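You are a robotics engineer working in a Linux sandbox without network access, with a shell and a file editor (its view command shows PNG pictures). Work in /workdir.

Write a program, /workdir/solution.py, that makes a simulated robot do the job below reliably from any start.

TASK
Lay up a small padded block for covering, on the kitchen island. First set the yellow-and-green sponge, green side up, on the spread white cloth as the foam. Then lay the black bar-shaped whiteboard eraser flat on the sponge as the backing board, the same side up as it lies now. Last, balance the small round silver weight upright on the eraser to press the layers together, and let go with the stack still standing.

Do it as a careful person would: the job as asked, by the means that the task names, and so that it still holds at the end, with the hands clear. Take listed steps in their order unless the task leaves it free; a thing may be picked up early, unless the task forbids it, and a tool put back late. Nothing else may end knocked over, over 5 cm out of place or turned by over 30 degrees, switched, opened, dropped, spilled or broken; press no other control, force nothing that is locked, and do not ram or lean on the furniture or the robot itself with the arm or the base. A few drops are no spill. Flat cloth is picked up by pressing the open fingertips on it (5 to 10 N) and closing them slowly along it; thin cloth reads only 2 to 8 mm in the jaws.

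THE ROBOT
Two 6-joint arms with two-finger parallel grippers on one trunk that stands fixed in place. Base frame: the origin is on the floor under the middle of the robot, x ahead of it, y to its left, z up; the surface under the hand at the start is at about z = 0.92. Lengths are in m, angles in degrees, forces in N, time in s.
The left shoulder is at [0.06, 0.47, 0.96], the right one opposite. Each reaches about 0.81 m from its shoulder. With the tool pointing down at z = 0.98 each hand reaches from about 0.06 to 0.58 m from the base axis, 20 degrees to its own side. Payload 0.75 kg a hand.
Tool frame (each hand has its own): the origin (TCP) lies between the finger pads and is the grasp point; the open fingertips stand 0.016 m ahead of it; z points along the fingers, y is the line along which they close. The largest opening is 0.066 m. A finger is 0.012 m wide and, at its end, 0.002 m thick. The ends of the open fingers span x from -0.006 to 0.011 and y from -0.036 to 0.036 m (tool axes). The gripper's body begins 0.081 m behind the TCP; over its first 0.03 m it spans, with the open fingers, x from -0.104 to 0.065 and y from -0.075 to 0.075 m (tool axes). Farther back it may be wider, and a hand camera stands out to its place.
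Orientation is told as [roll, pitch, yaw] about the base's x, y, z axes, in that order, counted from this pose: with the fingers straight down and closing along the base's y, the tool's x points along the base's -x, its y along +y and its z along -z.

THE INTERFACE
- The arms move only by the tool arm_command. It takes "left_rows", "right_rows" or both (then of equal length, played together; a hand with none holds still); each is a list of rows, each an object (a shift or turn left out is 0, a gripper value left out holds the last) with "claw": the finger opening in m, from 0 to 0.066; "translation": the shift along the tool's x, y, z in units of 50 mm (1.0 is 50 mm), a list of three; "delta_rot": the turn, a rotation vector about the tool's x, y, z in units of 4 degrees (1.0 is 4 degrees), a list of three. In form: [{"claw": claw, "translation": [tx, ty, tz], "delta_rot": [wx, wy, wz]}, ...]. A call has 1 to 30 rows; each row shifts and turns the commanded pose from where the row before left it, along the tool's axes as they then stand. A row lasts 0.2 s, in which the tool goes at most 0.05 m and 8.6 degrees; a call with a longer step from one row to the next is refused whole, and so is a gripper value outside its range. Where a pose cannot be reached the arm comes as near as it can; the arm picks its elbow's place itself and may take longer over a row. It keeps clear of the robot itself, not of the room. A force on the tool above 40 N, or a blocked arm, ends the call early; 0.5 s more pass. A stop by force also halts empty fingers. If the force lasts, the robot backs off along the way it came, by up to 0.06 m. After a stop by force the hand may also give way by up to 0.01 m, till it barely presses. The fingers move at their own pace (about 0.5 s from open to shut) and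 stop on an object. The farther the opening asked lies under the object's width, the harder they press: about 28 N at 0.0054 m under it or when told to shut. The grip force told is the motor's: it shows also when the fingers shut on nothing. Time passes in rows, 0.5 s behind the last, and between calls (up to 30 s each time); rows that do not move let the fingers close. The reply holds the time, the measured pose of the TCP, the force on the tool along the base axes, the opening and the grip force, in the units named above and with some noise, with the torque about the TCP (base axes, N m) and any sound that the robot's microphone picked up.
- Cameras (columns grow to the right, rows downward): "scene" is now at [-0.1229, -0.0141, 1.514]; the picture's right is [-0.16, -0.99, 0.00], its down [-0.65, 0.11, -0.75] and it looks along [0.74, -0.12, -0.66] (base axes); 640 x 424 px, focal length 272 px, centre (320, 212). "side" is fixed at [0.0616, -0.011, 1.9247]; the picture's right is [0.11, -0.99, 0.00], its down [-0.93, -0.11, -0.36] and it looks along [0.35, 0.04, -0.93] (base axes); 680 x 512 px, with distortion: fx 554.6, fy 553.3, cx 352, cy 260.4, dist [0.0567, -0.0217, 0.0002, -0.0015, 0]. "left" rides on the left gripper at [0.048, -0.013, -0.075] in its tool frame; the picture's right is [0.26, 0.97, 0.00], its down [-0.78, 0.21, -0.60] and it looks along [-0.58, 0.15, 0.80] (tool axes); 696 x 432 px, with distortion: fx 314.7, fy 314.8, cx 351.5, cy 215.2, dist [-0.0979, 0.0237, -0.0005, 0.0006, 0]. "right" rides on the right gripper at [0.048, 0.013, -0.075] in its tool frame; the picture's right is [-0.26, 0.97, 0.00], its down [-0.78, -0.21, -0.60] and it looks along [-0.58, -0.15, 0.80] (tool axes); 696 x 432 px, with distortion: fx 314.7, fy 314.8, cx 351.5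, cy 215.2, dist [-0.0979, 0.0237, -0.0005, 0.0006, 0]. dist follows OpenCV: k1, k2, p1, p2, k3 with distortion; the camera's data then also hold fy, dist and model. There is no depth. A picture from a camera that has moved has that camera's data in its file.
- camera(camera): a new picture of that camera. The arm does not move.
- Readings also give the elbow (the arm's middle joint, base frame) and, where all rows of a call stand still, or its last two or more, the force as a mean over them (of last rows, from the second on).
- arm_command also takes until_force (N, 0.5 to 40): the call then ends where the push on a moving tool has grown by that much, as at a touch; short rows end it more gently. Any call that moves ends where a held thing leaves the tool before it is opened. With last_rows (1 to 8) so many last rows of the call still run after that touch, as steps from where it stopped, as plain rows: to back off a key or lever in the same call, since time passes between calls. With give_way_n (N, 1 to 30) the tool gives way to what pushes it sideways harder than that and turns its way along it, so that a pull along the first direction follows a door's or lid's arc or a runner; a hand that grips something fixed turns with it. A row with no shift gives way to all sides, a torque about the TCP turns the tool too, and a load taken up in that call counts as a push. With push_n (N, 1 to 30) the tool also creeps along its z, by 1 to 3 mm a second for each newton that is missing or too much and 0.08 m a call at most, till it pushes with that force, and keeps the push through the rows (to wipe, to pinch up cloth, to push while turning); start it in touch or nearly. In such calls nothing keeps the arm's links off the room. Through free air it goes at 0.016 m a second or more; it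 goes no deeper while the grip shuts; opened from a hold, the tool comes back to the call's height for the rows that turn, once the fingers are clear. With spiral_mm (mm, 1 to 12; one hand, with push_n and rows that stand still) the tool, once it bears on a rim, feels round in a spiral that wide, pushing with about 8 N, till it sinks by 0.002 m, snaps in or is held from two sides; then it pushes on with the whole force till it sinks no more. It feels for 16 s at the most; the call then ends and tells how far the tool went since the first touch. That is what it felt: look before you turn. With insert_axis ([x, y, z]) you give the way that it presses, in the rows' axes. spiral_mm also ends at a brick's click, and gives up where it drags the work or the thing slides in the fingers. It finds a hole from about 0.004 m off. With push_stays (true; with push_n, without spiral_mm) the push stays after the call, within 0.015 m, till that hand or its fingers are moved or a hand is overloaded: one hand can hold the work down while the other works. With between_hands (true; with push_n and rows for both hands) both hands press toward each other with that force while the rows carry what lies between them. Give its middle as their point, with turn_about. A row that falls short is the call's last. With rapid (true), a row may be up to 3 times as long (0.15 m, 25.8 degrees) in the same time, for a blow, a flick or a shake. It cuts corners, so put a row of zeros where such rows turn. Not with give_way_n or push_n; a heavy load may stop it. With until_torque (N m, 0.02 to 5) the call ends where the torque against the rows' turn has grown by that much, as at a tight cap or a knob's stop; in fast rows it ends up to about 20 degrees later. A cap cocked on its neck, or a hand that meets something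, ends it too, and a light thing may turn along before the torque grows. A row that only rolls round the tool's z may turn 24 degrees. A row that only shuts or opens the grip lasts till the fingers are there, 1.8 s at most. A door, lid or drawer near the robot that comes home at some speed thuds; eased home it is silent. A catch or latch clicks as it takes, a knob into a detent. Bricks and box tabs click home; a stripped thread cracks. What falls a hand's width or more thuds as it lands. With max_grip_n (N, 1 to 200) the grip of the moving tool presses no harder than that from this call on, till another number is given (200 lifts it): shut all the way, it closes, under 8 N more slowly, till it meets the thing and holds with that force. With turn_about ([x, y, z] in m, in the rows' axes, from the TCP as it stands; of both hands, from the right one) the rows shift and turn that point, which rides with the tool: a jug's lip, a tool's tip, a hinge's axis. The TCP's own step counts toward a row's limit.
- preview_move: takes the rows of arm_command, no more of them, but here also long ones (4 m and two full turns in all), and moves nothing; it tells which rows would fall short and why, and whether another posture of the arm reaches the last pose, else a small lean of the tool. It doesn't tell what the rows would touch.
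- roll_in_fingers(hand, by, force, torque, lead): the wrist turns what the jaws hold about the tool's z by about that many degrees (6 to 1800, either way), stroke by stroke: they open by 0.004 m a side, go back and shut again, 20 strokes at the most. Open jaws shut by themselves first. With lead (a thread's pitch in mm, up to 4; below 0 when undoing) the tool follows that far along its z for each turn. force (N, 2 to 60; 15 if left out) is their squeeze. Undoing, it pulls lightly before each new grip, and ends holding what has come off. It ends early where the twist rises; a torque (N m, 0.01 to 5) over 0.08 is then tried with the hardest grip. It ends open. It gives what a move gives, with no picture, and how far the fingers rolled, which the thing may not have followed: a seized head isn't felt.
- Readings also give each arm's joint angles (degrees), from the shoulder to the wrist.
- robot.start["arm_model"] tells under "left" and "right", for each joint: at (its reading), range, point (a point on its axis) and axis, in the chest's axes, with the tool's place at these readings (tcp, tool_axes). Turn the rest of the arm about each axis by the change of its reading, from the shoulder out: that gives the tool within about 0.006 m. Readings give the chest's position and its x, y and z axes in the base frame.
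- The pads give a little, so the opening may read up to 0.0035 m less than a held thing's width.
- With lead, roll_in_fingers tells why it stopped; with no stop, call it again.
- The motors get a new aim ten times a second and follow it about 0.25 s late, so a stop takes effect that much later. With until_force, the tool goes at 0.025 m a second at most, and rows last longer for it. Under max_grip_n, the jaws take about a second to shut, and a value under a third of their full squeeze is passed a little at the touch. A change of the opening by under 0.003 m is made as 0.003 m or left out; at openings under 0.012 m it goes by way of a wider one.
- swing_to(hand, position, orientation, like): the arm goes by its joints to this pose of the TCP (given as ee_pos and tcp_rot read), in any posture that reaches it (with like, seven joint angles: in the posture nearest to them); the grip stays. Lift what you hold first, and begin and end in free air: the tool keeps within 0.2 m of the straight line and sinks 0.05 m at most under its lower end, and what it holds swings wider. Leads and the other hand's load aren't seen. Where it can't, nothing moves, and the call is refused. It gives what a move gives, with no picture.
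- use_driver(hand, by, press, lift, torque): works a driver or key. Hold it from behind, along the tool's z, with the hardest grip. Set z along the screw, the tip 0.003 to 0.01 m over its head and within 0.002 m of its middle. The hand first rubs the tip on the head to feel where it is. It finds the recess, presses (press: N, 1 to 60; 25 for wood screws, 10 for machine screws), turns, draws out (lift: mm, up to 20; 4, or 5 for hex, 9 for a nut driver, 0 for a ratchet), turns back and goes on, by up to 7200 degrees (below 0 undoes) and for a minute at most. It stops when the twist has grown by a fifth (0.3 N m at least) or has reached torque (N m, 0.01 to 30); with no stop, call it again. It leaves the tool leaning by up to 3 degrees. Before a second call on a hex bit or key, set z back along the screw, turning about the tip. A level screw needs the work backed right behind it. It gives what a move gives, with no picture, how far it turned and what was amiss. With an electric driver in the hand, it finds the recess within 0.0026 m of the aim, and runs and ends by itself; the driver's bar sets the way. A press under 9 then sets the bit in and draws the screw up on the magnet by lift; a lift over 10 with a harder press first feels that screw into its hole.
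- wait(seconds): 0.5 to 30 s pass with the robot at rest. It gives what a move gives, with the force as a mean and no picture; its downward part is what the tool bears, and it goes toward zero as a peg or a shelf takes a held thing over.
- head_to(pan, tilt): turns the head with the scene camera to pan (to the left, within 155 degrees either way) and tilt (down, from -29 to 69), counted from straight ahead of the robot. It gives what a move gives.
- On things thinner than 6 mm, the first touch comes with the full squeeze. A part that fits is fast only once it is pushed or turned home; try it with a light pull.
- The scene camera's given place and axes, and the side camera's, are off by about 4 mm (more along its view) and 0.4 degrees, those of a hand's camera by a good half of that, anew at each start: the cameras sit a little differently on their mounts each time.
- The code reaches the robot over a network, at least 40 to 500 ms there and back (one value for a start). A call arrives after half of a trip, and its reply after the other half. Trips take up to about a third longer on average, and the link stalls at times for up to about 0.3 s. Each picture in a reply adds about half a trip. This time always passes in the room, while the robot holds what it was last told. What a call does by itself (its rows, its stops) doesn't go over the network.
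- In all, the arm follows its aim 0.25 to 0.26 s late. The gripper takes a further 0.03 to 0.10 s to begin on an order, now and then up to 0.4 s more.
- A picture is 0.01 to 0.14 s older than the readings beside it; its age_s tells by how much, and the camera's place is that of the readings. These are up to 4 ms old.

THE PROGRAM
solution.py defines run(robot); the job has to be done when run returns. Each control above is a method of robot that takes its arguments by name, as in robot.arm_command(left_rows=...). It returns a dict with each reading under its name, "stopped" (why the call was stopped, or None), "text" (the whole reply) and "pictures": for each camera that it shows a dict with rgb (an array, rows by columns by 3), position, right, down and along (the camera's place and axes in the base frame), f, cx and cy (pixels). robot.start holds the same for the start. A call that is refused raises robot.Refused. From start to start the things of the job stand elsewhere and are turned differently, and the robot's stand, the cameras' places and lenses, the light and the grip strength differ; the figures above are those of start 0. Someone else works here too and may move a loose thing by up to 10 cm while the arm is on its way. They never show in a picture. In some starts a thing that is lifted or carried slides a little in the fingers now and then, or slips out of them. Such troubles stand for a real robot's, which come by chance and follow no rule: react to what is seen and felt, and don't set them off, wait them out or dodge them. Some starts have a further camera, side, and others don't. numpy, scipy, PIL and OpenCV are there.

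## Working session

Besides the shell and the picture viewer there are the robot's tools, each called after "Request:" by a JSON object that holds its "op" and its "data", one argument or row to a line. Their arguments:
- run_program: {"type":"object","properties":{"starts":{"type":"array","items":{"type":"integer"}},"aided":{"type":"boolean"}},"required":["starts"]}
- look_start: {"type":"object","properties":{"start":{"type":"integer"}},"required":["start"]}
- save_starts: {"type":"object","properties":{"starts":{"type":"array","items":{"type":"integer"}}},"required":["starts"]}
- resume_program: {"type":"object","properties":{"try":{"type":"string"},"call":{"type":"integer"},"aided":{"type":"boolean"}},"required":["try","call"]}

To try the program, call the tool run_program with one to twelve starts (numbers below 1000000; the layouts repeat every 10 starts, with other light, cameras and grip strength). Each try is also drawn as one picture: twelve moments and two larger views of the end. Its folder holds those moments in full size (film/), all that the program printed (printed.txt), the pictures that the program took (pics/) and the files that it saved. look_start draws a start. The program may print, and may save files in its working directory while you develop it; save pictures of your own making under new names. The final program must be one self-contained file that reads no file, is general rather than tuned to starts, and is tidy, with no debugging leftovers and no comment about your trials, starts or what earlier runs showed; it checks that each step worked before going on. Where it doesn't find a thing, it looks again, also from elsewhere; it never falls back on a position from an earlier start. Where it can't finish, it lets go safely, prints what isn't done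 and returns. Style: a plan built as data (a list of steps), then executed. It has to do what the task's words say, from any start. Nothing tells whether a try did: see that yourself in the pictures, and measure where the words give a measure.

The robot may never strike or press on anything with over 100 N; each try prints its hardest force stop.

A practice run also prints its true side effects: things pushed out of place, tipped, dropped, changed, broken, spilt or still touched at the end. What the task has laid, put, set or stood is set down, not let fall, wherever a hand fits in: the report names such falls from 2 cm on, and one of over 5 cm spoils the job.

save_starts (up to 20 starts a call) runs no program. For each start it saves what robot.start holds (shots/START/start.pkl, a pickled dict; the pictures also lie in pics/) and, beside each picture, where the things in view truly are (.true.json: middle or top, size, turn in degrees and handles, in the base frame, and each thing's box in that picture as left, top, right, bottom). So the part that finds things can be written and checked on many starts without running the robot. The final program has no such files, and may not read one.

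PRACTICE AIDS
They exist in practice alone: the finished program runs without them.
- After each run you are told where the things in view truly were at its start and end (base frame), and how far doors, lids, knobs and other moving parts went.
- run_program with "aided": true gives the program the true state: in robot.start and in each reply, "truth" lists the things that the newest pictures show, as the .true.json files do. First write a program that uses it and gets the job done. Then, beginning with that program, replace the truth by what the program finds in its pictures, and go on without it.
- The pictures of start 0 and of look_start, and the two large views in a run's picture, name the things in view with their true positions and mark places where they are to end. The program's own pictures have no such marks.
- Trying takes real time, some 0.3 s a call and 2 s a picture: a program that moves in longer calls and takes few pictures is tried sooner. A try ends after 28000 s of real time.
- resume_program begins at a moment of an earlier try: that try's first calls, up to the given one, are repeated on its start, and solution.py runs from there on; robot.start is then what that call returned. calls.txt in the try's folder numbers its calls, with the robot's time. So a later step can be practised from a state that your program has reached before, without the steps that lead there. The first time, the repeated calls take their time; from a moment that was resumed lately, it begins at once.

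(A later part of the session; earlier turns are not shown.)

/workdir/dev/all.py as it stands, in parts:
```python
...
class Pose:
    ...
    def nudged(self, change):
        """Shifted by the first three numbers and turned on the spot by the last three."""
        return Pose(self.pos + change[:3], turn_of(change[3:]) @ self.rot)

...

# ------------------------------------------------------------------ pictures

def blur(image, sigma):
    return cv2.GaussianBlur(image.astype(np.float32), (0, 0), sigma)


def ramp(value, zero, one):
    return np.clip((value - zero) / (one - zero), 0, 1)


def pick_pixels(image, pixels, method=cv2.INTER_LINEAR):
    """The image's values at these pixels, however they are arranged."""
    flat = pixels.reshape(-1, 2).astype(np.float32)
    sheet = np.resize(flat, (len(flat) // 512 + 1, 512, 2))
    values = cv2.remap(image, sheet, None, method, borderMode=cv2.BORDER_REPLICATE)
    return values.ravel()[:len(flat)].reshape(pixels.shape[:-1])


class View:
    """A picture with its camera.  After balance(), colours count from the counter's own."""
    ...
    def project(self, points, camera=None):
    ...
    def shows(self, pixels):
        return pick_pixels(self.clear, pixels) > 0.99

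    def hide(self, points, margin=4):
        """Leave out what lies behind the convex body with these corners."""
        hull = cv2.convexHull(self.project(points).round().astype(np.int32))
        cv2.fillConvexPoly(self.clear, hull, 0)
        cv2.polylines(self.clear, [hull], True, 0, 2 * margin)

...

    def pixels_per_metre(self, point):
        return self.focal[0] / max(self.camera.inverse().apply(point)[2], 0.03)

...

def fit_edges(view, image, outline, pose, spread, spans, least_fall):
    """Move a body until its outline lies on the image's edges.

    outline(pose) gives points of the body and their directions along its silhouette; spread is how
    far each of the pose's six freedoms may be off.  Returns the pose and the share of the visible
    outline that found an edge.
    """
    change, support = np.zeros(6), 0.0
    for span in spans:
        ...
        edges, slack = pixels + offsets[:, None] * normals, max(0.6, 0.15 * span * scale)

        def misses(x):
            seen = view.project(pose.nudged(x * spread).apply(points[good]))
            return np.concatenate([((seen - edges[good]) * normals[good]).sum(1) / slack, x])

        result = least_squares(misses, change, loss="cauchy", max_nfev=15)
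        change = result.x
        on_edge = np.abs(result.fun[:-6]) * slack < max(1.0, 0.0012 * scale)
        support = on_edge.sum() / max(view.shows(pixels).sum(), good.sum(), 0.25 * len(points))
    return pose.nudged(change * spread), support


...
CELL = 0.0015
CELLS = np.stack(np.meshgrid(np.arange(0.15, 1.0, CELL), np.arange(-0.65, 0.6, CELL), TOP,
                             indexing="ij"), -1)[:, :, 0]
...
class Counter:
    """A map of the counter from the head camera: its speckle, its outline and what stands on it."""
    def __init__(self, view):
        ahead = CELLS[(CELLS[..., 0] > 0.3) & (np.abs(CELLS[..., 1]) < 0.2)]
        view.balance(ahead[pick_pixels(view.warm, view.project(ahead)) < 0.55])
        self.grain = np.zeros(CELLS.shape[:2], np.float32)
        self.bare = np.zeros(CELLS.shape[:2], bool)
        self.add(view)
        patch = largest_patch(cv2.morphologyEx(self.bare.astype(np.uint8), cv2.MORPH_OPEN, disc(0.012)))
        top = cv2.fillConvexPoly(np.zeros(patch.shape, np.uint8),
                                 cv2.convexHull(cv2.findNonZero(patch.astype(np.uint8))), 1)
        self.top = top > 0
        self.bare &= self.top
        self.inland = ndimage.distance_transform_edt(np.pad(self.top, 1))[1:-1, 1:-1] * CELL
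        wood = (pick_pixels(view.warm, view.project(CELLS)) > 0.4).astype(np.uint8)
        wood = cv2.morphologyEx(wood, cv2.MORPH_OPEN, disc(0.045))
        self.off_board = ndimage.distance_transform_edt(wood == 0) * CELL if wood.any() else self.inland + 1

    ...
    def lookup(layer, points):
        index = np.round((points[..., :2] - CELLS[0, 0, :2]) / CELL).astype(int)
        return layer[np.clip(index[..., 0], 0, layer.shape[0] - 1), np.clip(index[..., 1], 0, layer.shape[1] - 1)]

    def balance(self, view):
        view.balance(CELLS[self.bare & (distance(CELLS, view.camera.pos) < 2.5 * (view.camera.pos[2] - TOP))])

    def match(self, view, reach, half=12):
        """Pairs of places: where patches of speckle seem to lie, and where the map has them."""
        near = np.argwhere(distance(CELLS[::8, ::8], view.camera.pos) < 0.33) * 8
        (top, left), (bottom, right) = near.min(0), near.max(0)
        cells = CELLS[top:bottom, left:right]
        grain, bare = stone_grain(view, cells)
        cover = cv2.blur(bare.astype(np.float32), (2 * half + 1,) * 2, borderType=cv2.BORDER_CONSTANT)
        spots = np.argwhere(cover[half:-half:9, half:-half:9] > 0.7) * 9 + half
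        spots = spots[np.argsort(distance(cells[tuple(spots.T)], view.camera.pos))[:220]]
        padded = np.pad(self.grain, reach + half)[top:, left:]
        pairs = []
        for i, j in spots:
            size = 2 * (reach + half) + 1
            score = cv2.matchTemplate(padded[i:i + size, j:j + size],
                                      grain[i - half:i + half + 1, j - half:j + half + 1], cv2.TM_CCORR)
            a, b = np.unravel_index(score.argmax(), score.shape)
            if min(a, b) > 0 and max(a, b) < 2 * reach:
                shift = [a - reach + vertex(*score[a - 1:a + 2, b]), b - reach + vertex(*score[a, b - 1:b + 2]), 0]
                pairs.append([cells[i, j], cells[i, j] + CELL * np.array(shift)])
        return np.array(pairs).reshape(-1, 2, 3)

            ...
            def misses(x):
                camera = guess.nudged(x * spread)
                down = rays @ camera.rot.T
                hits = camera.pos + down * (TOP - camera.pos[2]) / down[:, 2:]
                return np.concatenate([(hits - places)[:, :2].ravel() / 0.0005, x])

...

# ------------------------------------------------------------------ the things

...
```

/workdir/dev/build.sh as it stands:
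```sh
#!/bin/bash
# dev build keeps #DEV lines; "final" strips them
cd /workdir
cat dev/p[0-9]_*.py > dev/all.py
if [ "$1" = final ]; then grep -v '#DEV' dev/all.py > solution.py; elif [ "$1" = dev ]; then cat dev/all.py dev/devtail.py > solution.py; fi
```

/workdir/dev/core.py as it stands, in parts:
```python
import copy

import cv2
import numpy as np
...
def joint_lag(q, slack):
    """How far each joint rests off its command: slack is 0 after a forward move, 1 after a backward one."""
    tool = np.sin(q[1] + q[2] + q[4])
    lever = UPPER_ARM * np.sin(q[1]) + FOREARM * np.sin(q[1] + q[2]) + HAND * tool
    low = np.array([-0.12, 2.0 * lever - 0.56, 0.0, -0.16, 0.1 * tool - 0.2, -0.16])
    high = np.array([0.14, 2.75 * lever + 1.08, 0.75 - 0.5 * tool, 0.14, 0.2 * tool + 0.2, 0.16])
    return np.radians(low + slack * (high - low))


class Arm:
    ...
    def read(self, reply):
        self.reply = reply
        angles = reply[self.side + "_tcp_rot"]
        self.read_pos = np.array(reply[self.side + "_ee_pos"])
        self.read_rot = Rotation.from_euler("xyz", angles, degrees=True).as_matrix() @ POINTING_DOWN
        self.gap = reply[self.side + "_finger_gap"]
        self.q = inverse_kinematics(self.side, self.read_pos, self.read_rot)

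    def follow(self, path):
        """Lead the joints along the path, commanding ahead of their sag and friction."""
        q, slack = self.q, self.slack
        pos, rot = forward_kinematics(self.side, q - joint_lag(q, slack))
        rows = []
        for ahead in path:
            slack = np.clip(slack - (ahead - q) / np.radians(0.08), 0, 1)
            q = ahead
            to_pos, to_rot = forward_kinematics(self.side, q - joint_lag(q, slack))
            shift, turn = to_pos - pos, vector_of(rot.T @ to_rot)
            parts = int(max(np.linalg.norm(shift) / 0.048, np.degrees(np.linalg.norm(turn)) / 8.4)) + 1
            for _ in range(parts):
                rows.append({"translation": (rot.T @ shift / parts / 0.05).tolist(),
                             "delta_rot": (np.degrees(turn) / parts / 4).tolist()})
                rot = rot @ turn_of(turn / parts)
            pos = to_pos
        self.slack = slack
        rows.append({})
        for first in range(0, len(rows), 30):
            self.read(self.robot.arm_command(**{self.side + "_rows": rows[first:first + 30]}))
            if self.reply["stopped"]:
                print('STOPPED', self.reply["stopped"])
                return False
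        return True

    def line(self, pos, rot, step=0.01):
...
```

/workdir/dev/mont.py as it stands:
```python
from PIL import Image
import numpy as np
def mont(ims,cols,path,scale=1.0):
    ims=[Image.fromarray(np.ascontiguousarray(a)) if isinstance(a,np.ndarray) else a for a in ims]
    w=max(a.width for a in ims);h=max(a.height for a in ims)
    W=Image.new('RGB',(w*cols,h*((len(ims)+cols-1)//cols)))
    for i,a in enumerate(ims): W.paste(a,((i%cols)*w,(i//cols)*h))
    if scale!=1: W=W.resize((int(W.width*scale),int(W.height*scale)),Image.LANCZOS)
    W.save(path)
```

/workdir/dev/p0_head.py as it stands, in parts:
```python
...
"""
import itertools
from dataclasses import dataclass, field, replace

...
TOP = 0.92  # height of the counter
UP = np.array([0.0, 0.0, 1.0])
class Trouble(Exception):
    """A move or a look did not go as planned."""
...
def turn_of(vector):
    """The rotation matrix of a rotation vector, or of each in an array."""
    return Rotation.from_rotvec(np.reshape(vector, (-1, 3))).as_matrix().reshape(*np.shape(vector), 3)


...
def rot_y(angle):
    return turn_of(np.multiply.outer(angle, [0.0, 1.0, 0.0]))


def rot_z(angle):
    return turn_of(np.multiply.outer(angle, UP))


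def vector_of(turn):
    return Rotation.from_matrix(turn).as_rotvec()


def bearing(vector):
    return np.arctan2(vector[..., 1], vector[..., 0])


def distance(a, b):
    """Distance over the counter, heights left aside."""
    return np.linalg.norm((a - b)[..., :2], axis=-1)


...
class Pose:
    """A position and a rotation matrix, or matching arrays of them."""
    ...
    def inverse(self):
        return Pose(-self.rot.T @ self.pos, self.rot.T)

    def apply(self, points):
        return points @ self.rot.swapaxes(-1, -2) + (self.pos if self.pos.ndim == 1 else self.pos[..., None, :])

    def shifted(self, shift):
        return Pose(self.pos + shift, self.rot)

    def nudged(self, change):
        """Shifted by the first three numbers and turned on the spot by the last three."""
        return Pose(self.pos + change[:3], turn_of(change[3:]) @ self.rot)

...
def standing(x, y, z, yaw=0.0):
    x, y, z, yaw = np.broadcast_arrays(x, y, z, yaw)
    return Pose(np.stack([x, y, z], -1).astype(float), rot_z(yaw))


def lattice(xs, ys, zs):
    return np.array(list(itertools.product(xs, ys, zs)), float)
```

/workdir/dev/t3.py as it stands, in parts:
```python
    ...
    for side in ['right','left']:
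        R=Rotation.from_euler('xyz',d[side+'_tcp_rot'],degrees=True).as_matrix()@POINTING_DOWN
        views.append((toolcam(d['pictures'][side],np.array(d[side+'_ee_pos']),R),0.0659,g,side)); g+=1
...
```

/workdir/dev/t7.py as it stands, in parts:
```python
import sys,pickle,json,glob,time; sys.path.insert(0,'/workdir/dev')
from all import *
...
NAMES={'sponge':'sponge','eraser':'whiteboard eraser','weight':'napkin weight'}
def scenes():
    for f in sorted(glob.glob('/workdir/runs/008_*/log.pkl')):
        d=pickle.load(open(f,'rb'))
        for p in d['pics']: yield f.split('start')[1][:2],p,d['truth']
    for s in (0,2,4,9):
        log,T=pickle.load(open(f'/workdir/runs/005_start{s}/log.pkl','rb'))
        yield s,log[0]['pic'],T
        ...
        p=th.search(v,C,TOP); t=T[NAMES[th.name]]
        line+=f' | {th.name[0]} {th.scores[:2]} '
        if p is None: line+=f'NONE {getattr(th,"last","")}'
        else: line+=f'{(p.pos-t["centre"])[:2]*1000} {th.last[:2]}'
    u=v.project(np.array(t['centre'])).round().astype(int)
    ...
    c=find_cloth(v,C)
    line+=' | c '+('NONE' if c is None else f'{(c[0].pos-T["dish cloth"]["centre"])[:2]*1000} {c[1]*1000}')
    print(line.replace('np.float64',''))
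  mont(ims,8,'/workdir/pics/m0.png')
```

View /workdir/pics/m0.png

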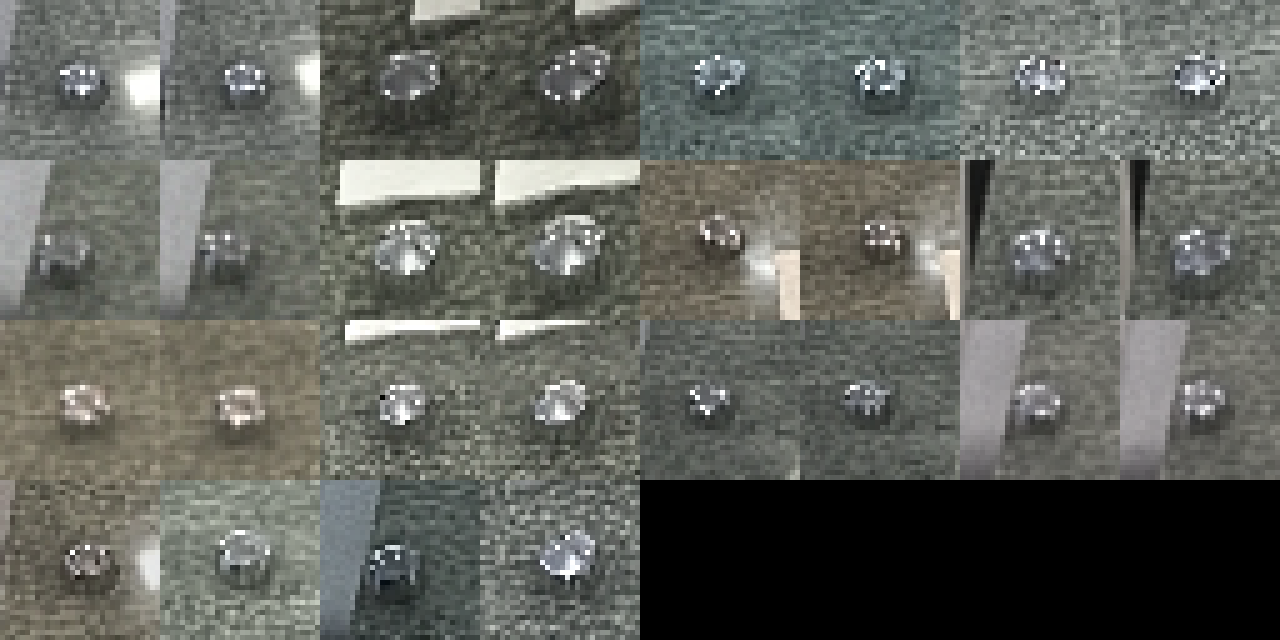

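```bash
cd /workdir; python3 - <<'E'
p='dev/p0_head.py'; s=open(p).read()
s=s.replace('''        """Shifted by the first three numbers and turned on the spot by the last three."""
        return Pose(self.pos + change[:3], turn_of(change[3:]) @ self.rot)''','''        """Shifted along its own axes by the first three numbers, turned about them by the last three."""
        return self @ Pose(change[:3], turn_of(change[3:]))''')
s=s.replace("import itertools\nfrom dataclasses import dataclass, field, replace","import copy\nimport itertools\nfrom dataclasses import dataclass")
open(p,'w').write(s)

p='dev/p1_vision.py'; s=open(p).read()
a=s.index('    def hide(self'); b=s.index('    def pixels_per_metre')
s=s[:a]+'''    def without(self, bodies, margin=0.002):
        """The same view, less what these convex bodies cover."""
        view = copy.copy(self)
        view.clear = self.clear.copy()
        for points in bodies:
            points = points[self.camera.inverse().apply(points)[:, 2] > 0.004]
            if len(points) > 2:
                hull = cv2.convexHull(self.project(points).round().astype(np.int32))
                cv2.fillConvexPoly(view.clear, hull, 0)
                cv2.polylines(view.clear, [hull], True, 0, 1 + int(2 * margin * self.pixels_per_metre(points.mean(0))))
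        return view

    def colour_at(self, points):
        """The typical light, green and warm of these places, or None if too few of them show."""
        pixels = self.project(points[::1 + len(points) // 20000])
        pixels = pixels[self.shows(pixels)]
        if len(pixels) < 300:
            return None
        return [np.median(pick_pixels(channel, pixels)) for channel in (self.light, self.green, self.warm)]

    def balance(self, stone_colour):
        for channel, level in zip((self.light, self.green, self.warm), stone_colour):
            channel -= level

'''+s[b:]
s=s.replace("view.balance(ahead[pick_pixels(view.warm, view.project(ahead)) < 0.55])","self.colour = view.colour_at(ahead[pick_pixels(view.warm, view.project(ahead)) < 0.55])\n        view.balance(self.colour)")
a=s.index('    def balance(self, view):'); b=s.index('    def match(')
s=s[:a]+'''    def colour_in(self, view):
        return view.colour_at(CELLS[self.bare & (distance(CELLS, view.camera.pos) < 0.4)])

'''+s[b:]
s=s.replace("def fit_edges(view, image, outline, pose, spread, spans, least_fall):","def fit_edges(view, image, outline, pose, spread, spans, least_fall, tolerance=0.0012):")
s=s.replace("max(1.0, 0.0012 * scale)","max(1.0, tolerance * scale)")
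a=s.index('# ------------------------------------------------------------------ the things')
open(p,'w').write(s[:a])
E
cat > dev/p2_things.py <<'E'
# ------------------------------------------------------------------ the things

def slab(length, width, low, high, corner):
    """Points of an upright slab with rounded corners."""
    angles = np.radians([quarter + part for quarter in (0, 90, 180, 270) for part in (1, 30, 60, 89)])
    ring = np.stack([np.cos(angles), np.sin(angles)], 1)
    ring = np.sign(ring) * [length / 2 - corner, width / 2 - corner] + corner * ring
    return np.array([[x, y, z] for z in (low, high) for x, y in ring])


class Thing:
    """A thing of the job.  Its pose is that of the middle of its underside, x along its length."""
    name, size, corner = "", np.zeros(3), 0.004
    ways = np.radians([0, 180])  # turns that leave it as it was
    turns = np.radians(np.arange(0, 180, 10))  # turns that tell its poses apart
    mark_height, mark_size = 0.0, np.zeros(2)  # the patch that likeness() marks
    tolerance, least_support, least_fill = 0.0012, 0.55, 0.6  # for a fit to count
    tip_height, inset, squeeze = 0.0, 0.0, 0.0  # how the fingers take it

    def __init__(self):
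        self.pose = None

    @property
    def top(self):
        return self.pose.pos[2] + self.size[2]

    def hull(self, pose=None):
        return (pose or self.pose).apply(slab(*self.size[:2], 0, self.size[2], self.corner))

    def beyond(self, points):
        """How far these points lie outside its footprint."""
        local = np.abs(self.pose.inverse().apply(points)[..., :2]) - self.size[:2] / 2 + self.corner
        return np.linalg.norm(np.maximum(local, 0), axis=-1) + np.minimum(local.max(-1), 0) - self.corner

    def likeness(self, view):
        """For each pixel, 0 to 1: how much it looks like the thing."""
        raise NotImplementedError

    def body(self, eye):
        """Points round the part that likeness() marks, as seen from the eye (in the thing's frame)."""
        raise NotImplementedError

    def outline(self, view, pose, count=72):
        points = self.body(pose.inverse().apply(view.camera.pos))
        local = (view.camera.inverse() @ pose).apply(points)
        loop = points[ConvexHull(local[:, :2] / np.maximum(local[:, 2:], 0.005)).vertices]
        sides = np.roll(loop, -1, 0) - loop
        lengths = np.linalg.norm(sides, axis=1)
        marks = (np.arange(count) + 0.5) / count * lengths.sum()
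        side = np.searchsorted(lengths.cumsum(), marks)
        along = sides[side] / lengths[side, None]
        return loop[side] + along * (marks - lengths.cumsum()[side] + lengths[side])[:, None], along

    def fill(self, view, likeness, pose):
        """How well the inside of the outline looks like the thing, and the share of it in view."""
        rim = self.outline(view, pose)[0]
        inside = np.concatenate([rim.mean(0) + part * (rim - rim.mean(0)) for part in (0.3, 0.55, 0.8)])
        pixels = view.project(pose.apply(inside))
        seen = view.shows(pixels)
        return (pick_pixels(likeness, pixels)[seen].mean() if seen.any() else 0.0), seen.mean()

    def fit(self, view, pose, spread=(0.01, 0.01, 0.0003, 0, 0, 0.3), reach=0.012):
        """The thing's exact pose near this one, or None if the view does not bear it out."""
        spread = np.array(spread) * [1, 1, 1, 1, 1, len(self.turns) > 1]
        likeness = self.likeness(view)
        pose, support = fit_edges(view, likeness, lambda at: self.outline(view, at), pose, spread,
                                  (reach, reach / 2, 0.003, 0.002), 0.25, self.tolerance)
        fill, seen = self.fill(view, likeness, pose)
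        self.last=(round(float(support),2),round(float(fill),2),round(float(seen),2)); self.lastpose=pose #DEV
        return pose if support > self.least_support and fill > self.least_fill and seen > 0.1 else None

    def doubt(self, view, cells):
        """What speaks against a blob of likeness at each cell."""
        return 0.0

    def guesses(self, view, counter, floor, near=None, within=0.16):
        """Likely poses on a surface of that height, the best first."""
        cells = CELLS[::2, ::2] + (floor - TOP + self.mark_height) * UP
        pixels = view.project(cells)
        rays = cells - view.camera.pos
        behind = view.camera.pos + rays * (TOP - view.camera.pos[2]) / np.minimum(rays[..., 2:], -1e-3)
        likeness = pick_pixels(self.likeness(view), pixels) * view.shows(pixels) * counter.lookup(counter.top, behind)
        half = int(np.linalg.norm(self.mark_size) / (4 * CELL)) + 6
        x, y = np.mgrid[-half:half + 1, -half:half + 1] * 2 * CELL
        scores = []
        for turn in self.turns:
            along, across = np.cos(turn) * x + np.sin(turn) * y, np.cos(turn) * y - np.sin(turn) * x
            beyond = np.maximum(np.abs(along) - self.mark_size[0] / 2, np.abs(across) - self.mark_size[1] / 2)
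            inside, around = beyond < 0, (beyond > 0.007) & (beyond < 0.017)
            scores.append(cv2.filter2D(likeness, -1, (inside / inside.sum() - around / around.sum()).astype(np.float32)))
        best = (np.max(scores, 0) - self.doubt(view, cells)) * (counter.inland > 0.008)[::2, ::2]
        if near is not None:
            best *= distance(cells, near) < within
        peaks = np.argwhere((best == ndimage.maximum_filter(best, 15)) & (best > 0.15))
        peaks = peaks[np.argsort(-best[tuple(peaks.T)])[:4]]
        self.scores=[round(float(best[i,j]),2) for i,j in peaks] #DEV
        return [standing(*cells[i, j, :2], floor, self.turns[np.argmax([s[i, j] for s in scores])]) for i, j in peaks]

    def search(self, view, counter, floor, near=None, within=0.16):
        """The thing's pose on a surface of that height, or None."""
        for guess in self.guesses(view, counter, floor, near, within):
            pose = self.fit(view, guess)
            if pose is not None:
                return pose
        return None


class Cloth(Thing):
    """Known by its white."""
    name, size = "cloth", np.array([0.202, 0.202, 0.004])
    turns = np.radians(np.arange(0, 90, 10))
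    mark_height, mark_size = size[2], size[:2]
    tolerance, least_support = 0.006, 0.45

    def likeness(self, view):
        return ramp(blur(view.light, 1.0), 0.15, 0.6) * ramp(view.warm, 0.4, 0.2) * ramp(view.green, 0.06, 0.02)

    def body(self, eye):
        return slab(*self.size[:2], 0.001, self.size[2], self.corner)


class Sponge(Thing):
    """Known by its green pad."""
    name, size, corner = "sponge", np.array([0.090, 0.060, 0.031]), 0.007
    mark_height, mark_size = 0.028, size[:2]
    tip_height, inset, squeeze = 0.008, 0.011, 8

    def likeness(self, view):
        return ramp(view.green, 0.06, 0.3) * ramp(view.warm, 0.45, 0.15)

    def body(self, eye):
        return slab(*self.size[:2], self.size[2] - 0.007, self.size[2], self.corner)


class Eraser(Thing):
    """Known by its black back, above the felt."""
    name, size = "eraser", np.array([0.100, 0.030, 0.026])
    mark_height, mark_size = 0.016, np.array([0.104, 0.036])
    tip_height, inset, squeeze = 0.006, 0.010, 25

    def likeness(self, view):
        return ramp(view.green, 0.0, -0.04) * ramp(blur(view.light, 0.7), 0.0, -0.4)

    def body(self, eye):
        return np.vstack([slab(*self.size[:2], 0.005, self.size[2] - 0.003, self.corner),
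                          slab(*self.size[:2] - 0.005, 0.005, self.size[2], 0.002)])


class Weight(Thing):
    """Known by the cap of its dome, which mirrors the grey room while its wall mirrors the stone."""
    name, size, corner, wall = "weight", np.array([0.040, 0.040, 0.027]), 0.0199, 0.013
    ways, turns = np.radians(np.arange(0, 360, 15)), np.zeros(1)
    mark_height, mark_size = 0.022, np.array([0.026, 0.026])
    least_support, least_fill = 0.45, 0.5
    tip_height, inset, squeeze = 0.002, 0.006, 28

    def likeness(self, view):
        return ramp(view.green, -0.005, -0.045)

    def body(self, eye):
        around, up = (a.ravel() for a in np.meshgrid(np.radians(np.arange(0, 360, 6)), np.radians(np.arange(0, 90, 2))))
        ball = np.stack([np.cos(around) * np.cos(up), np.sin(around) * np.cos(up), np.sin(up)], 1)
        radii = np.array([self.size[0] / 2, self.size[1] / 2, self.size[2] - self.wall])
        points, normals = ball * radii + self.wall * UP, ball / radii
        normals /= np.linalg.norm(normals, axis=1, keepdims=True)
        rays = (points - eye) / np.linalg.norm(points - eye, axis=1, keepdims=True)
        facing = (rays * normals).sum(1)
        cap = (facing < 0) & (rays[:, 2] - 2 * facing * normals[:, 2] > -0.05)
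        return points[cap] if cap.sum() > 20 else points

    def doubt(self, view, cells):
        """A lamp's glare is grey as well, but its surroundings are bright where the weight's are shaded."""
        pixels = view.project(cells)
        light = pick_pixels(view.light, pixels)
        x, y = np.mgrid[-10:11, -10:11] * 2 * CELL
        ring = ((np.hypot(x, y) > 0.018) & (np.hypot(x, y) < 0.028)).astype(np.float32)
        glare = cv2.filter2D(light, -1, ring / ring.sum()) - cv2.blur(light, (35, 35))
        return 1.5 * np.maximum(glare, 0) + ramp(blur(light, 3), -0.3, -0.6)


E
cat > dev/p3_arm.py <<'E'
# ------------------------------------------------------------------ the arms

SHOULDER = {"left": np.array([0.06, 0.47, 0.96]), "right": np.array([0.06, -0.47, 0.96])}
UPPER_ARM, FOREARM, HAND = 0.3059, 0.300, 0.200
LONGEST_REACH = 0.602  # shoulder to wrist, short of a straight elbow
POINTING_DOWN = np.diag([-1.0, 1.0, -1.0])
WIDE_OPEN = 0.066

# One finger in the tool's frame, y counted outward from its pad.
FINGERTIP = lattice([-0.005, 0.008], [0, 0.003], [0.016])
BLADE = np.vstack([FINGERTIP, lattice([0.026], [0.024], [-0.046]), lattice([-0.03], [0.008, 0.026], [-0.055])])
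KNUCKLE = np.vstack([lattice([0.026], [0.005, 0.024], [-0.046]), lattice([0.02], [0.007, 0.026], [-0.06])])
FINGER_EDGES = np.array([[[0.0156, 0.0178, -0.0195], [0.0077, 0.0028, 0.0178]],
                         [[0.0066, 0.0001, 0.0163], [-0.0033, 0.0001, 0.0152]],
                         [[-0.0008, -0.0001, 0.0174], [-0.0211, 0.0055, -0.0392]]])
PALM = lattice(np.linspace(-0.104, 0.065, 7), np.linspace(-0.075, 0.075, 6), [-0.081])


def both_fingers(points, gap):
    return [(points + [0, gap / 2, 0]) * [1, side, 1] for side in (-1, 1)]


def finger_outline(gap):
    """Points on the fingers' silhouette, and its direction there."""
    parts = np.concatenate([np.linspace(0.08, 0.92, count) for count in (14, 5, 14)])[:, None]
    edges = np.repeat(FINGER_EDGES, (14, 5, 14), axis=0)
    along = edges[:, 1] - edges[:, 0]
    return np.vstack(both_fingers(edges[:, 0] + parts * along, gap)), np.vstack([along * [1, -1, 1], -along])


def joints_for(side, tool):
    """Waist, upper arm's lean, elbow's bend and the three wrist angles; no bend means out of reach."""
    wrist = tool.pos - HAND * tool.rot[..., 2] - SHOULDER[side]
    cos_bend = np.clip(((wrist ** 2).sum(-1) - UPPER_ARM ** 2 - FOREARM ** 2) / (2 * UPPER_ARM * FOREARM), -1, 1)
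    waist, bend = bearing(wrist), np.arccos(cos_bend)
    lean = (np.arctan2(distance(wrist, 0), wrist[..., 2])
            - np.arctan2(FOREARM * np.sin(bend), UPPER_ARM + FOREARM * cos_bend))
    m = (rot_z(waist) @ rot_y(lean + bend)).swapaxes(-1, -2) @ tool.rot
    return np.stack([waist, lean, bend, np.arctan2(m[..., 1, 2], m[..., 0, 2]),
                     np.arccos(np.clip(m[..., 2, 2], -1, 1)), np.arctan2(m[..., 2, 1], -m[..., 2, 0])], -1)


def tool_at(side, joints):
    upper = rot_z(joints[0]) @ rot_y(joints[1])
    fore = upper @ rot_y(joints[2])
    rot = fore @ rot_z(joints[3]) @ rot_y(joints[4]) @ rot_z(joints[5])
    return Pose(SHOULDER[side] + UPPER_ARM * upper[:, 2] + FOREARM * fore[:, 2] + HAND * rot[:, 2], rot)


def joint_lag(joints, slack):
    """How far each joint rests off its command: slack is 0 after a forward move, 1 after a backward one."""
    tool = np.sin(joints[1] + joints[2] + joints[4])
    lever = UPPER_ARM * np.sin(joints[1]) + FOREARM * np.sin(joints[1] + joints[2]) + HAND * tool
    low = np.array([-0.12, 2.0 * lever - 0.56, 0.0, -0.16, 0.1 * tool - 0.2, -0.16])
    high = np.array([0.14, 2.75 * lever + 1.08, 0.75 - 0.5 * tool, 0.14, 0.2 * tool + 0.2, 0.16])
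    return np.radians(low + slack * (high - low))


def stance_of(side, tool):
    """The wrist's distance and bearing from the shoulder, the tool's height and its three turns."""
    wrist = tool.pos - HAND * tool.rot[:, 2] - SHOULDER[side]
    turns = Rotation.from_matrix(rot_z(-bearing(wrist)) @ tool.rot @ POINTING_DOWN).as_euler("ZXY")
    return np.array([distance(wrist, 0), bearing(wrist), tool.pos[2], *turns])


def tools_in(side, stances):
    """The tool's poses for rows of stances, drawn in where they lie out of reach."""
    out, waist, height = stances[:, :3].T
    rot = rot_z(waist) @ Rotation.from_euler("ZXY", stances[:, 3:]).as_matrix() @ POINTING_DOWN
    up = height - HAND * rot[:, 2, 2] - SHOULDER[side][2]
    out = np.minimum(out, np.sqrt(LONGEST_REACH ** 2 - up ** 2))
    return Pose(SHOULDER[side] + np.stack([out * np.cos(waist), out * np.sin(waist), up], 1) + HAND * rot[..., 2], rot)


class Arm:
    """One arm.  Its methods take and give true poses; `error` leads from the readings to them."""

    def __init__(self, robot, side):
        self.robot, self.side = robot, side
        self.slack = np.full(6, 0.5)
        self.error = Pose(np.zeros(3), np.eye(3))  # in axes that turn with the arm's bearing
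        self.held, self.grip = None, None  # the thing in the jaws, and its pose in the tool's frame
        self.stone_colour = None
        self.read(robot.start)
        self.given_mount = self.reading.inverse() @ View(robot.start["pictures"][side]).camera
        self.mount_errors = []
        outward = np.sign(SHOULDER[side][1])
        self.rest = Pose(np.array([0.27, 0.62 * outward, 1.13]), rot_z(0.6 * outward) @ POINTING_DOWN)

    def read(self, reply):
        turn = Rotation.from_euler("xyz", reply[self.side + "_tcp_rot"], degrees=True).as_matrix()
        self.reading = Pose(np.array(reply[self.side + "_ee_pos"]), turn @ POINTING_DOWN)
        self.gap = reply[self.side + "_finger_gap"]
        self.reply = reply #DEV

    def error_at(self, pos):
        axes = rot_z(bearing(pos - SHOULDER[self.side]))
        return Pose(axes @ self.error.pos, axes @ self.error.rot @ axes.swapaxes(-1, -2))

    @property
    def pose(self):
        error = self.error_at(self.reading.pos)
        return Pose(self.reading.pos + error.pos, error.rot @ self.reading.rot)

    def reading_for(self, pose):
        error = self.error_at(pose.pos - self.error_at(pose.pos).pos)
        return Pose(pose.pos - error.pos, error.rot.swapaxes(-1, -2) @ pose.rot)

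    def learn(self, pose):
        """Take note that the tool truly stands at this pose."""
        axes = rot_z(bearing(self.reading.pos - SHOULDER[self.side]))
        self.error = Pose(axes.T @ (pose.pos - self.reading.pos), axes.T @ pose.rot @ self.reading.rot.T @ axes)

    @property
    def mount(self):
        """The hand camera's pose in the tool's frame, corrected by where it sees the fingers."""
        return self.given_mount.shifted(-np.median(self.mount_errors or [np.zeros(3)], axis=0))

    def picture(self):
        """A view from the hand, less the fingers."""
        view = View(self.robot.camera(camera=self.side)["pictures"][self.side])
        self.reading = view.camera @ self.given_mount.inverse()
        if self.held is None and self.gap > WIDE_OPEN - 0.002:
            seen, support = fit_edges(view, -view.light, lambda _: finger_outline(self.gap), self.reading,
                                      np.array([0.003] * 3 + [0] * 3), (0.006, 0.003, 0.0015, 0.001), 0.15, 0.0004)
            if support > 0.7:
                self.mount_errors.append((self.reading.inverse() @ seen).pos)
            self.fsup=support #DEV
        view.camera = self.pose @ self.mount
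        fingers = both_fingers(BLADE, self.gap) + both_fingers(KNUCKLE, self.gap)
        return view.without([self.pose.apply(part) for part in fingers], 0.001)

    def command(self, rows, **options):
        for first in range(0, len(rows), 30):
            reply = self.robot.arm_command(**{self.side + "_rows": rows[first:first + 30]}, **options)
            self.read(reply)
            if reply["stopped"]:
                raise Trouble(f"the {self.side} arm was stopped: {reply['stopped']}")

    def follow(self, stances, step):
        """Lead the tool through these stances, commanding ahead of the joints' sag and friction."""
        joints = joints_for(self.side, self.reading)
        aim, rows = tool_at(self.side, joints - joint_lag(joints, self.slack)), []
        for ahead in joints_for(self.side, tools_in(self.side, stances)):
            self.slack = np.clip(self.slack - (ahead - joints) / np.radians(0.08), 0, 1)
            joints, move = ahead, aim.inverse() @ tool_at(self.side, ahead - joint_lag(ahead, self.slack))
            turn = vector_of(move.rot)
            parts = int(max(np.linalg.norm(move.pos) / min(1.5 * step, 0.048), np.linalg.norm(turn) / np.radians(8))) + 1
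            for part in range(parts):
                rows.append({"translation": (turn_of(-turn * part / parts) @ move.pos / parts / 0.05).tolist(),
                             "delta_rot": (np.degrees(turn) / parts / 4).tolist()})
            aim = aim @ move
        self.command(rows + [{}])

    def way_to(self, goal, step):
        """Stances from here to the goal, in terms of the readings."""
        start, end = stance_of(self.side, self.reading), stance_of(self.side, self.reading_for(goal))
        length = max(np.linalg.norm(goal.pos - self.pose.pos), np.abs(end - start)[[1, 3, 4, 5]].max() / 3.5)
        return np.linspace(start, end, int(length / step) + 2)

    def move(self, goal, step=0.008):
        """Go the short way to a pose nearby."""
        self.follow(self.way_to(goal, step)[1:], step)

    def travel(self, goal, headroom, step=0.025):
        """Go to a pose, rising wherever headroom(tool poses) falls below zero."""
        stances = self.way_to(goal, step)
        tools = tools_in(self.side, stances)
        error = self.error_at(tools.pos)
        lift = np.maximum(-headroom(Pose(tools.pos + error.pos, error.rot @ tools.rot)), 0)
        apart = np.abs(np.subtract.outer(*[np.arange(len(lift))] * 2))
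        lifted = stances + np.outer((lift - 0.6 * step * np.maximum(apart - 1, 0)).max(1), np.eye(6)[2])
        self.follow(np.vstack([lifted, stances[-1:]]), step)

    def open(self):
        self.held = self.grip = None
        self.command([{"claw": WIDE_OPEN}, {}, {}])

    def shut(self, squeeze):
        self.command([{"claw": 0.0}, {}, {}], max_grip_n=squeeze)


E
cat > dev/t8.py <<'E'
import sys,pickle,json,glob,time; sys.path.insert(0,'/workdir/dev')
from all import *
from t7 import scenes,NAMES
np.set_printoptions(precision=1,suppress=True,linewidth=200)
NAMES['cloth']='dish cloth'
for s,pic,T in scenes():
    v=View(pic); C=Counter(v); line=f'{s}'; hide=[]
    for th in (Cloth(),Sponge(),Eraser(),Weight()):
        p=th.search(v.without(hide,0.006),C,TOP); t=T[NAMES[th.name]]
        line+=f' | {th.name[0]} {th.scores[:2]} '
        if p is None: line+=f'NONE {getattr(th,"last","")}'
        else: line+=f'{(p.pos-t["centre"])[:2]*1000} {th.last[:2]}'; hide.append(th.hull(p))
    print(line.replace('np.float64',''))
E
dev/build.sh; python3 dev/t8.py
```

```text
20 | c [0.93] [ 3.3 -3.4] (0.93, 1.0) | s [0.94] [ 1.2 -3.7] (1.0, 0.98) | e [0.93, 0.57] [-4.2 -1.6] (0.97, 1.0) | w [0.77, 0.26] [-1.  -1.3] (1.0, 0.8)
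20 | c [0.92] [ 2.7 -3.2] (0.92, 1.0) | s [0.93] [ 0.8 -3.3] (1.0, 0.98) | e [0.91, 0.6] [-5.4 -2.2] (0.81, 1.0) | w [0.77, 0.23] [-2.4  1.8] (0.81, 0.81)
21 | c [0.94] [ 5.3 -3.6] (1.0, 1.0) | s [0.98] [ 5.3 -1.1] (0.99, 1.0) | e [0.79, 0.57] [-1.3 -4.3] (0.82, 0.96) | w [0.86, 0.4] [ 0.9 -5.1] (0.58, 0.89)
21 | c [0.93] [ 5.1 -5.4] (0.97, 1.0) | s [0.98] [ 5.4 -2.6] (0.99, 1.0) | e [0.81, 0.5] [-1.6 -5.2] (0.85, 0.99) | w [0.89, 0.34] [ 0.2 -6.1] (0.89, 0.94)
22 | c [0.9] [6.8 2.7] (0.92, 1.0) | s [0.84] [3. 4.] (1.0, 0.88) | e [0.81, 0.71] [-1.   6.5] (0.82, 0.98) | w [0.73, 0.42] [0.8 4. ] (0.86, 0.74)
22 | c [0.91] [23.1  0.6] (0.94, 1.0) | s [0.85] [4.7 2.7] (1.0, 0.89) | e [0.77, 0.7] [0.3 6.7] (0.69, 0.97) | w [0.69, 0.36] [2.9 4.8] (0.79, 0.68)
23 | c [0.86] [ 5.  -0.3] (0.89, 0.94) | s [0.82] [ 2.9 -2.1] (0.97, 0.88) | e [0.82, 0.71] [-5.1  0.3] (0.85, 1.0) | w [0.86, 0.23] [5.2 1.1] (0.9, 0.86)
23 | c [0.89] [5.1 0.4] (0.9, 0.97) | s [0.84] [ 2.6 -1.2] (1.0, 0.91) | e [0.82, 0.69] [-5.1  1.7] (0.96, 1.0) | w [0.8, 0.31] [3.3 1.5] (0.81, 0.82)
24 | c [0.91] [17.9  9.8] (0.96, 1.0) | s [0.87] [-9.6 15.5] (0.93, 0.9) | e [0.88, 0.54] [-13.3  14.5] (0.81, 0.98) | w [0.45, 0.38] NONE (0.0, 0.26, 1.0)
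24 | c [0.91] [19.1  9.9] (0.99, 1.0) | s [0.89] [-6.8 14.8] (0.93, 0.91) | e [0.86, 0.54] [-11.4  14.2] (0.74, 0.96) | w [0.55, 0.42] [-10.8  14.1] (0.71, 0.8)
25 | c [0.91] [15.8  1. ] (1.0, 1.0) | s [0.96] [-9.3  0.1] (1.0, 0.99) | e [0.9, 0.55] [-10.5   1.2] (0.85, 1.0) | w [0.89, 0.45] [-3.7 -1.6] (0.61, 0.91)
25 | c [0.91] [14.8  1.4] (1.0, 1.0) | s [0.97] [-8.1  0.3] (1.0, 1.0) | e [0.91, 0.54] [-8.9  1.9] (0.79, 0.99) | w [0.9, 0.45] [-3.  -1.9] (0.67, 0.95)
26 | c [0.91] [11.9  0.7] (0.92, 1.0) | s [0.84] [11.8 -0.3] (0.85, 0.88) | e [0.83, 0.62] [5.2 0.9] (0.97, 0.99) | w [0.68, 0.55] [9.4 3. ] (0.97, 0.77)
26 | c [0.92] [12.3 -0.1] (0.93, 1.0) | s [0.85] [12.8 -1.9] (0.92, 0.89) | e [0.83, 0.63] [5.  0.7] (0.99, 0.98) | w [0.75, 0.49] [9.7 0.3] (0.85, 0.84)
27 | c [0.9] [-2.3  1.7] (0.93, 1.0) | s [0.96] [-2.   3.4] (1.0, 0.99) | e [0.94, 0.58] [-7.4  2.1] (1.0, 1.0) | w [0.91, 0.27] [-10.6   0.2] (1.0, 0.95)
27 | c [0.91] [-2.1  0.4] (0.99, 1.0) | s [0.95] [-2.2  2.6] (1.0, 0.99) | e [0.94, 0.58] [-7.  1.] (0.96, 1.0) | w [0.92, 0.33] [-10.6  -0.4] (0.92, 0.94)
28 | c [0.89] [-4.1 -2.3] (0.94, 1.0) | s [0.81] [-5.2 -4.3] (0.99, 0.86) | e [0.87, 0.72] [-11.7   0.4] (0.93, 0.98) | w [0.88, 0.51] [-6.5 -2.1] (1.0, 0.93)
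28 | c [0.91] [-5.3 -1.2] (0.92, 1.0) | s [0.81] [-6.6 -2.6] (1.0, 0.87) | e [0.86, 0.63] [-11.8   0.8] (0.92, 0.99) | w [0.85, 0.57] [-6.6 -0.3] (1.0, 0.9)
29 | c [0.93] [ 0.2 -3.5] (0.96, 1.0) | s [0.96] [-2.6 -2.2] (1.0, 0.99) | e [0.87, 0.46] [-8.  -2.7] (0.85, 0.99) | w [0.84, 0.4] [-1.5  0.3] (0.76, 0.88)
29 | c [0.93] [-0.6 -2.8] (0.97, 1.0) | s [0.96] [-3.2 -1.3] (1.0, 0.99) | e [0.88, 0.53] [-9.4 -1.5] (0.75, 0.99) | w [0.86, 0.4] [-3.3 -1.5] (0.83, 0.9)
32 | c [0.91] [3.4 8.9] (0.92, 1.0) | s [0.78] [1.3 8.5] (0.99, 0.82) | e [0.73, 0.67] [-6.3 11.2] (0.74, 0.99) | w [0.71, 0.36] [ 2.4 13.7] (0.76, 0.73)
32 | c [0.92] [4.3 9.6] (0.94, 1.0) | s [0.79] [3. 9.] (1.0, 0.84) | e [0.78, 0.7] [-5.2 11.5] (0.93, 0.99) | w [0.82, 0.37] [ 1.9 12.6] (1.0, 0.85)
34 | c [0.91] [ 3.7 -0.6] (0.88, 1.0) | s [0.87] [2.5 0.2] (0.97, 0.9) | e [0.92, 0.65] [-3.8  0.7] (0.89, 1.0) | w [0.77, 0.45] [-3.8  3.2] (0.67, 0.92)
34 | c [0.92] [ 3.7 -0.7] (0.9, 1.0) | s [0.89] [ 2. -0.] (1.0, 0.92) | e [0.93, 0.64] [-3.1  0.1] (0.9, 1.0) | w [0.75, 0.28] [-4.2  3.1] (0.78, 0.9)
0 | c [0.93] [ 1.2 -8.7] (0.94, 1.0) | s [0.96] [  1.2 -10.7] (0.99, 0.99) | e [0.88, 0.58] [-6.5 -7.6] (0.65, 0.98) | w [0.76, 0.37] [-0.7 -2.2] (0.69, 0.78)
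2 | c [0.87] [12.3 -1.5] (0.92, 0.97) | s [0.8] [ 9.8 -1.9] (0.96, 0.83) | e [0.79, 0.61] [2.9 1.7] (0.72, 1.0) | w [0.73, 0.44] [8.2 0.6] (0.81, 0.74)
4 | c [0.92] [-0.3  2.1] (0.94, 1.0) | s [0.9] [-3.6  2.5] (1.0, 0.93) | e [0.9, 0.56] [-7.5  2.2] (0.81, 0.98) | w [0.66, 0.46] [-8.5  6.8] (0.56, 0.79)
9 | c [0.93] [ 6.5 -3.8] (0.92, 1.0) | s [0.97] [ 3.2 -2.3] (0.99, 1.0) | e [0.89, 0.53] [-1.7 -3. ] (0.74, 1.0) | w [0.88, 0.36] [ 3.1 -1.7] (0.9, 0.93)
```

```bash
cd /workdir; python3 - <<'E'
p='dev/p1_vision.py'; s=open(p).read()
old=s[s.index("        def misses(x):\n            seen = view.project(pose.nudged"):s.index("        support = on_edge.sum()")]
new='''        def misses(x):
            return ((view.project(pose.nudged(x * spread).apply(points[good])) - edges[good]) * normals[good]).sum(1)

        change = least_squares(lambda x: np.append(np.arcsinh(np.arcsinh(misses(x) / slack)), x), change, max_nfev=15).x
        on_edge = np.abs(misses(change)) < max(1.0, tolerance * scale)
'''
s=s.replace(old,new)
open(p,'w').write(s)
E
cat > dev/t9.py <<'E'
import sys,pickle,json,glob,time; sys.path.insert(0,'/workdir/dev')
from all import *
from t7 import scenes,NAMES
from mont import mont
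ims=[]
for s,pic,T in scenes():
    if s not in ('24','26',4): continue
    v=View(pic); C=Counter(v); th=Weight()
    u=v.project(np.array(T['napkin weight']['centre'])).round().astype(int)
    sl=np.s_[u[1]-25:u[1]+25,u[0]-25:u[0]+25]
    g=lambda a:np.dstack([np.clip(a*255,0,255).astype(np.uint8)]*3)
    for a in (pic['rgb'],g(0.5-v.green*6),g(0.5-v.warm*3),g(0.5+v.light),g(th.likeness(v))):
        ims.append(cv2.resize(a[sl],None,fx=4,fy=4,interpolation=cv2.INTER_NEAREST))
mont(ims,5,'/workdir/pics/m0.png')
E
dev/build.sh; python3 dev/t9.py; python3 dev/t8.py | cut -c1-250 | sed -n '5,14p'
```

```text
22 | c [0.9] [6.9 2.7] (0.92, 1.0) | s [0.84] [2.9 4.1] (1.0, 0.88) | e [0.81, 0.71] [-1.   6.4] (0.83, 0.98) | w [0.73, 0.42] [1.  4.4] (0.86, 0.74)
22 | c [0.91] [8.  1.6] (0.93, 1.0) | s [0.85] [4.6 2.8] (1.0, 0.89) | e [0.77, 0.7] [0.1 6.8] (0.69, 0.97) | w [0.69, 0.36] [2.7 5. ] (0.79, 0.68)
23 | c [0.86] [ 5.1 -0.4] (0.88, 0.94) | s [0.82] [ 2.9 -2.1] (0.97, 0.88) | e [0.82, 0.71] [-4.9  0.2] (0.83, 1.0) | w [0.86, 0.23] [5.5 1.2] (0.89, 0.86)
23 | c [0.89] [5.2 0.3] (0.9, 0.97) | s [0.84] [ 2.5 -1.1] (1.0, 0.91) | e [0.82, 0.69] [-5.4  2. ] (0.91, 1.0) | w [0.8, 0.31] [3.3 1.3] (0.81, 0.82)
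24 | c [0.91] [-2.8 11.2] (0.88, 1.0) | s [0.87] [-9.5 15.5] (0.92, 0.9) | e [0.88, 0.54] [-13.4  15.1] (0.82, 0.98) | w [0.45, 0.38] [ 351.5 -221.7] (0.46, 0.98)
24 | c [0.91] [-0.4 10.7] (0.92, 1.0) | s [0.89] [-6.3 14.8] (0.9, 0.91) | e [0.85, 0.54] [-11.2  14.2] (0.7, 0.96) | w [0.55, 0.42] [-10.8  14.2] (0.71, 0.8)
25 | c [0.91] [-3.9 -5.4] (0.86, 1.0) | s [0.96] [-9.4  0.1] (0.99, 0.99) | e [0.9, 0.55] [-10.6   1.2] (0.83, 1.0) | w [0.89, 0.45] [-4.  -4.8] (0.52, 0.9)
25 | c [0.91] [-2.4 -4.5] (0.9, 1.0) | s [0.97] [-8.1  0.3] (1.0, 1.0) | e [0.91, 0.54] [-9.   2.1] (0.76, 0.99) | w [0.91, 0.45] [-2.8 -2.2] (0.82, 0.95)
26 | c [0.91] [12.   0.6] (0.92, 1.0) | s [0.84] [14.6 -3.2] (0.69, 0.88) | e [0.83, 0.62] [5.2 0.9] (0.97, 0.99) | w [0.68, 0.55] [9.4 2.9] (0.96, 0.77)
26 | c [0.92] [12.4 -0.2] (0.93, 1.0) | s [0.85] [14.4 -3.4] (0.93, 0.89) | e [0.83, 0.63] [5.  0.6] (0.99, 0.98) | w [0.75, 0.49] [ 9.6 -0.3] (0.82, 0.84)
```

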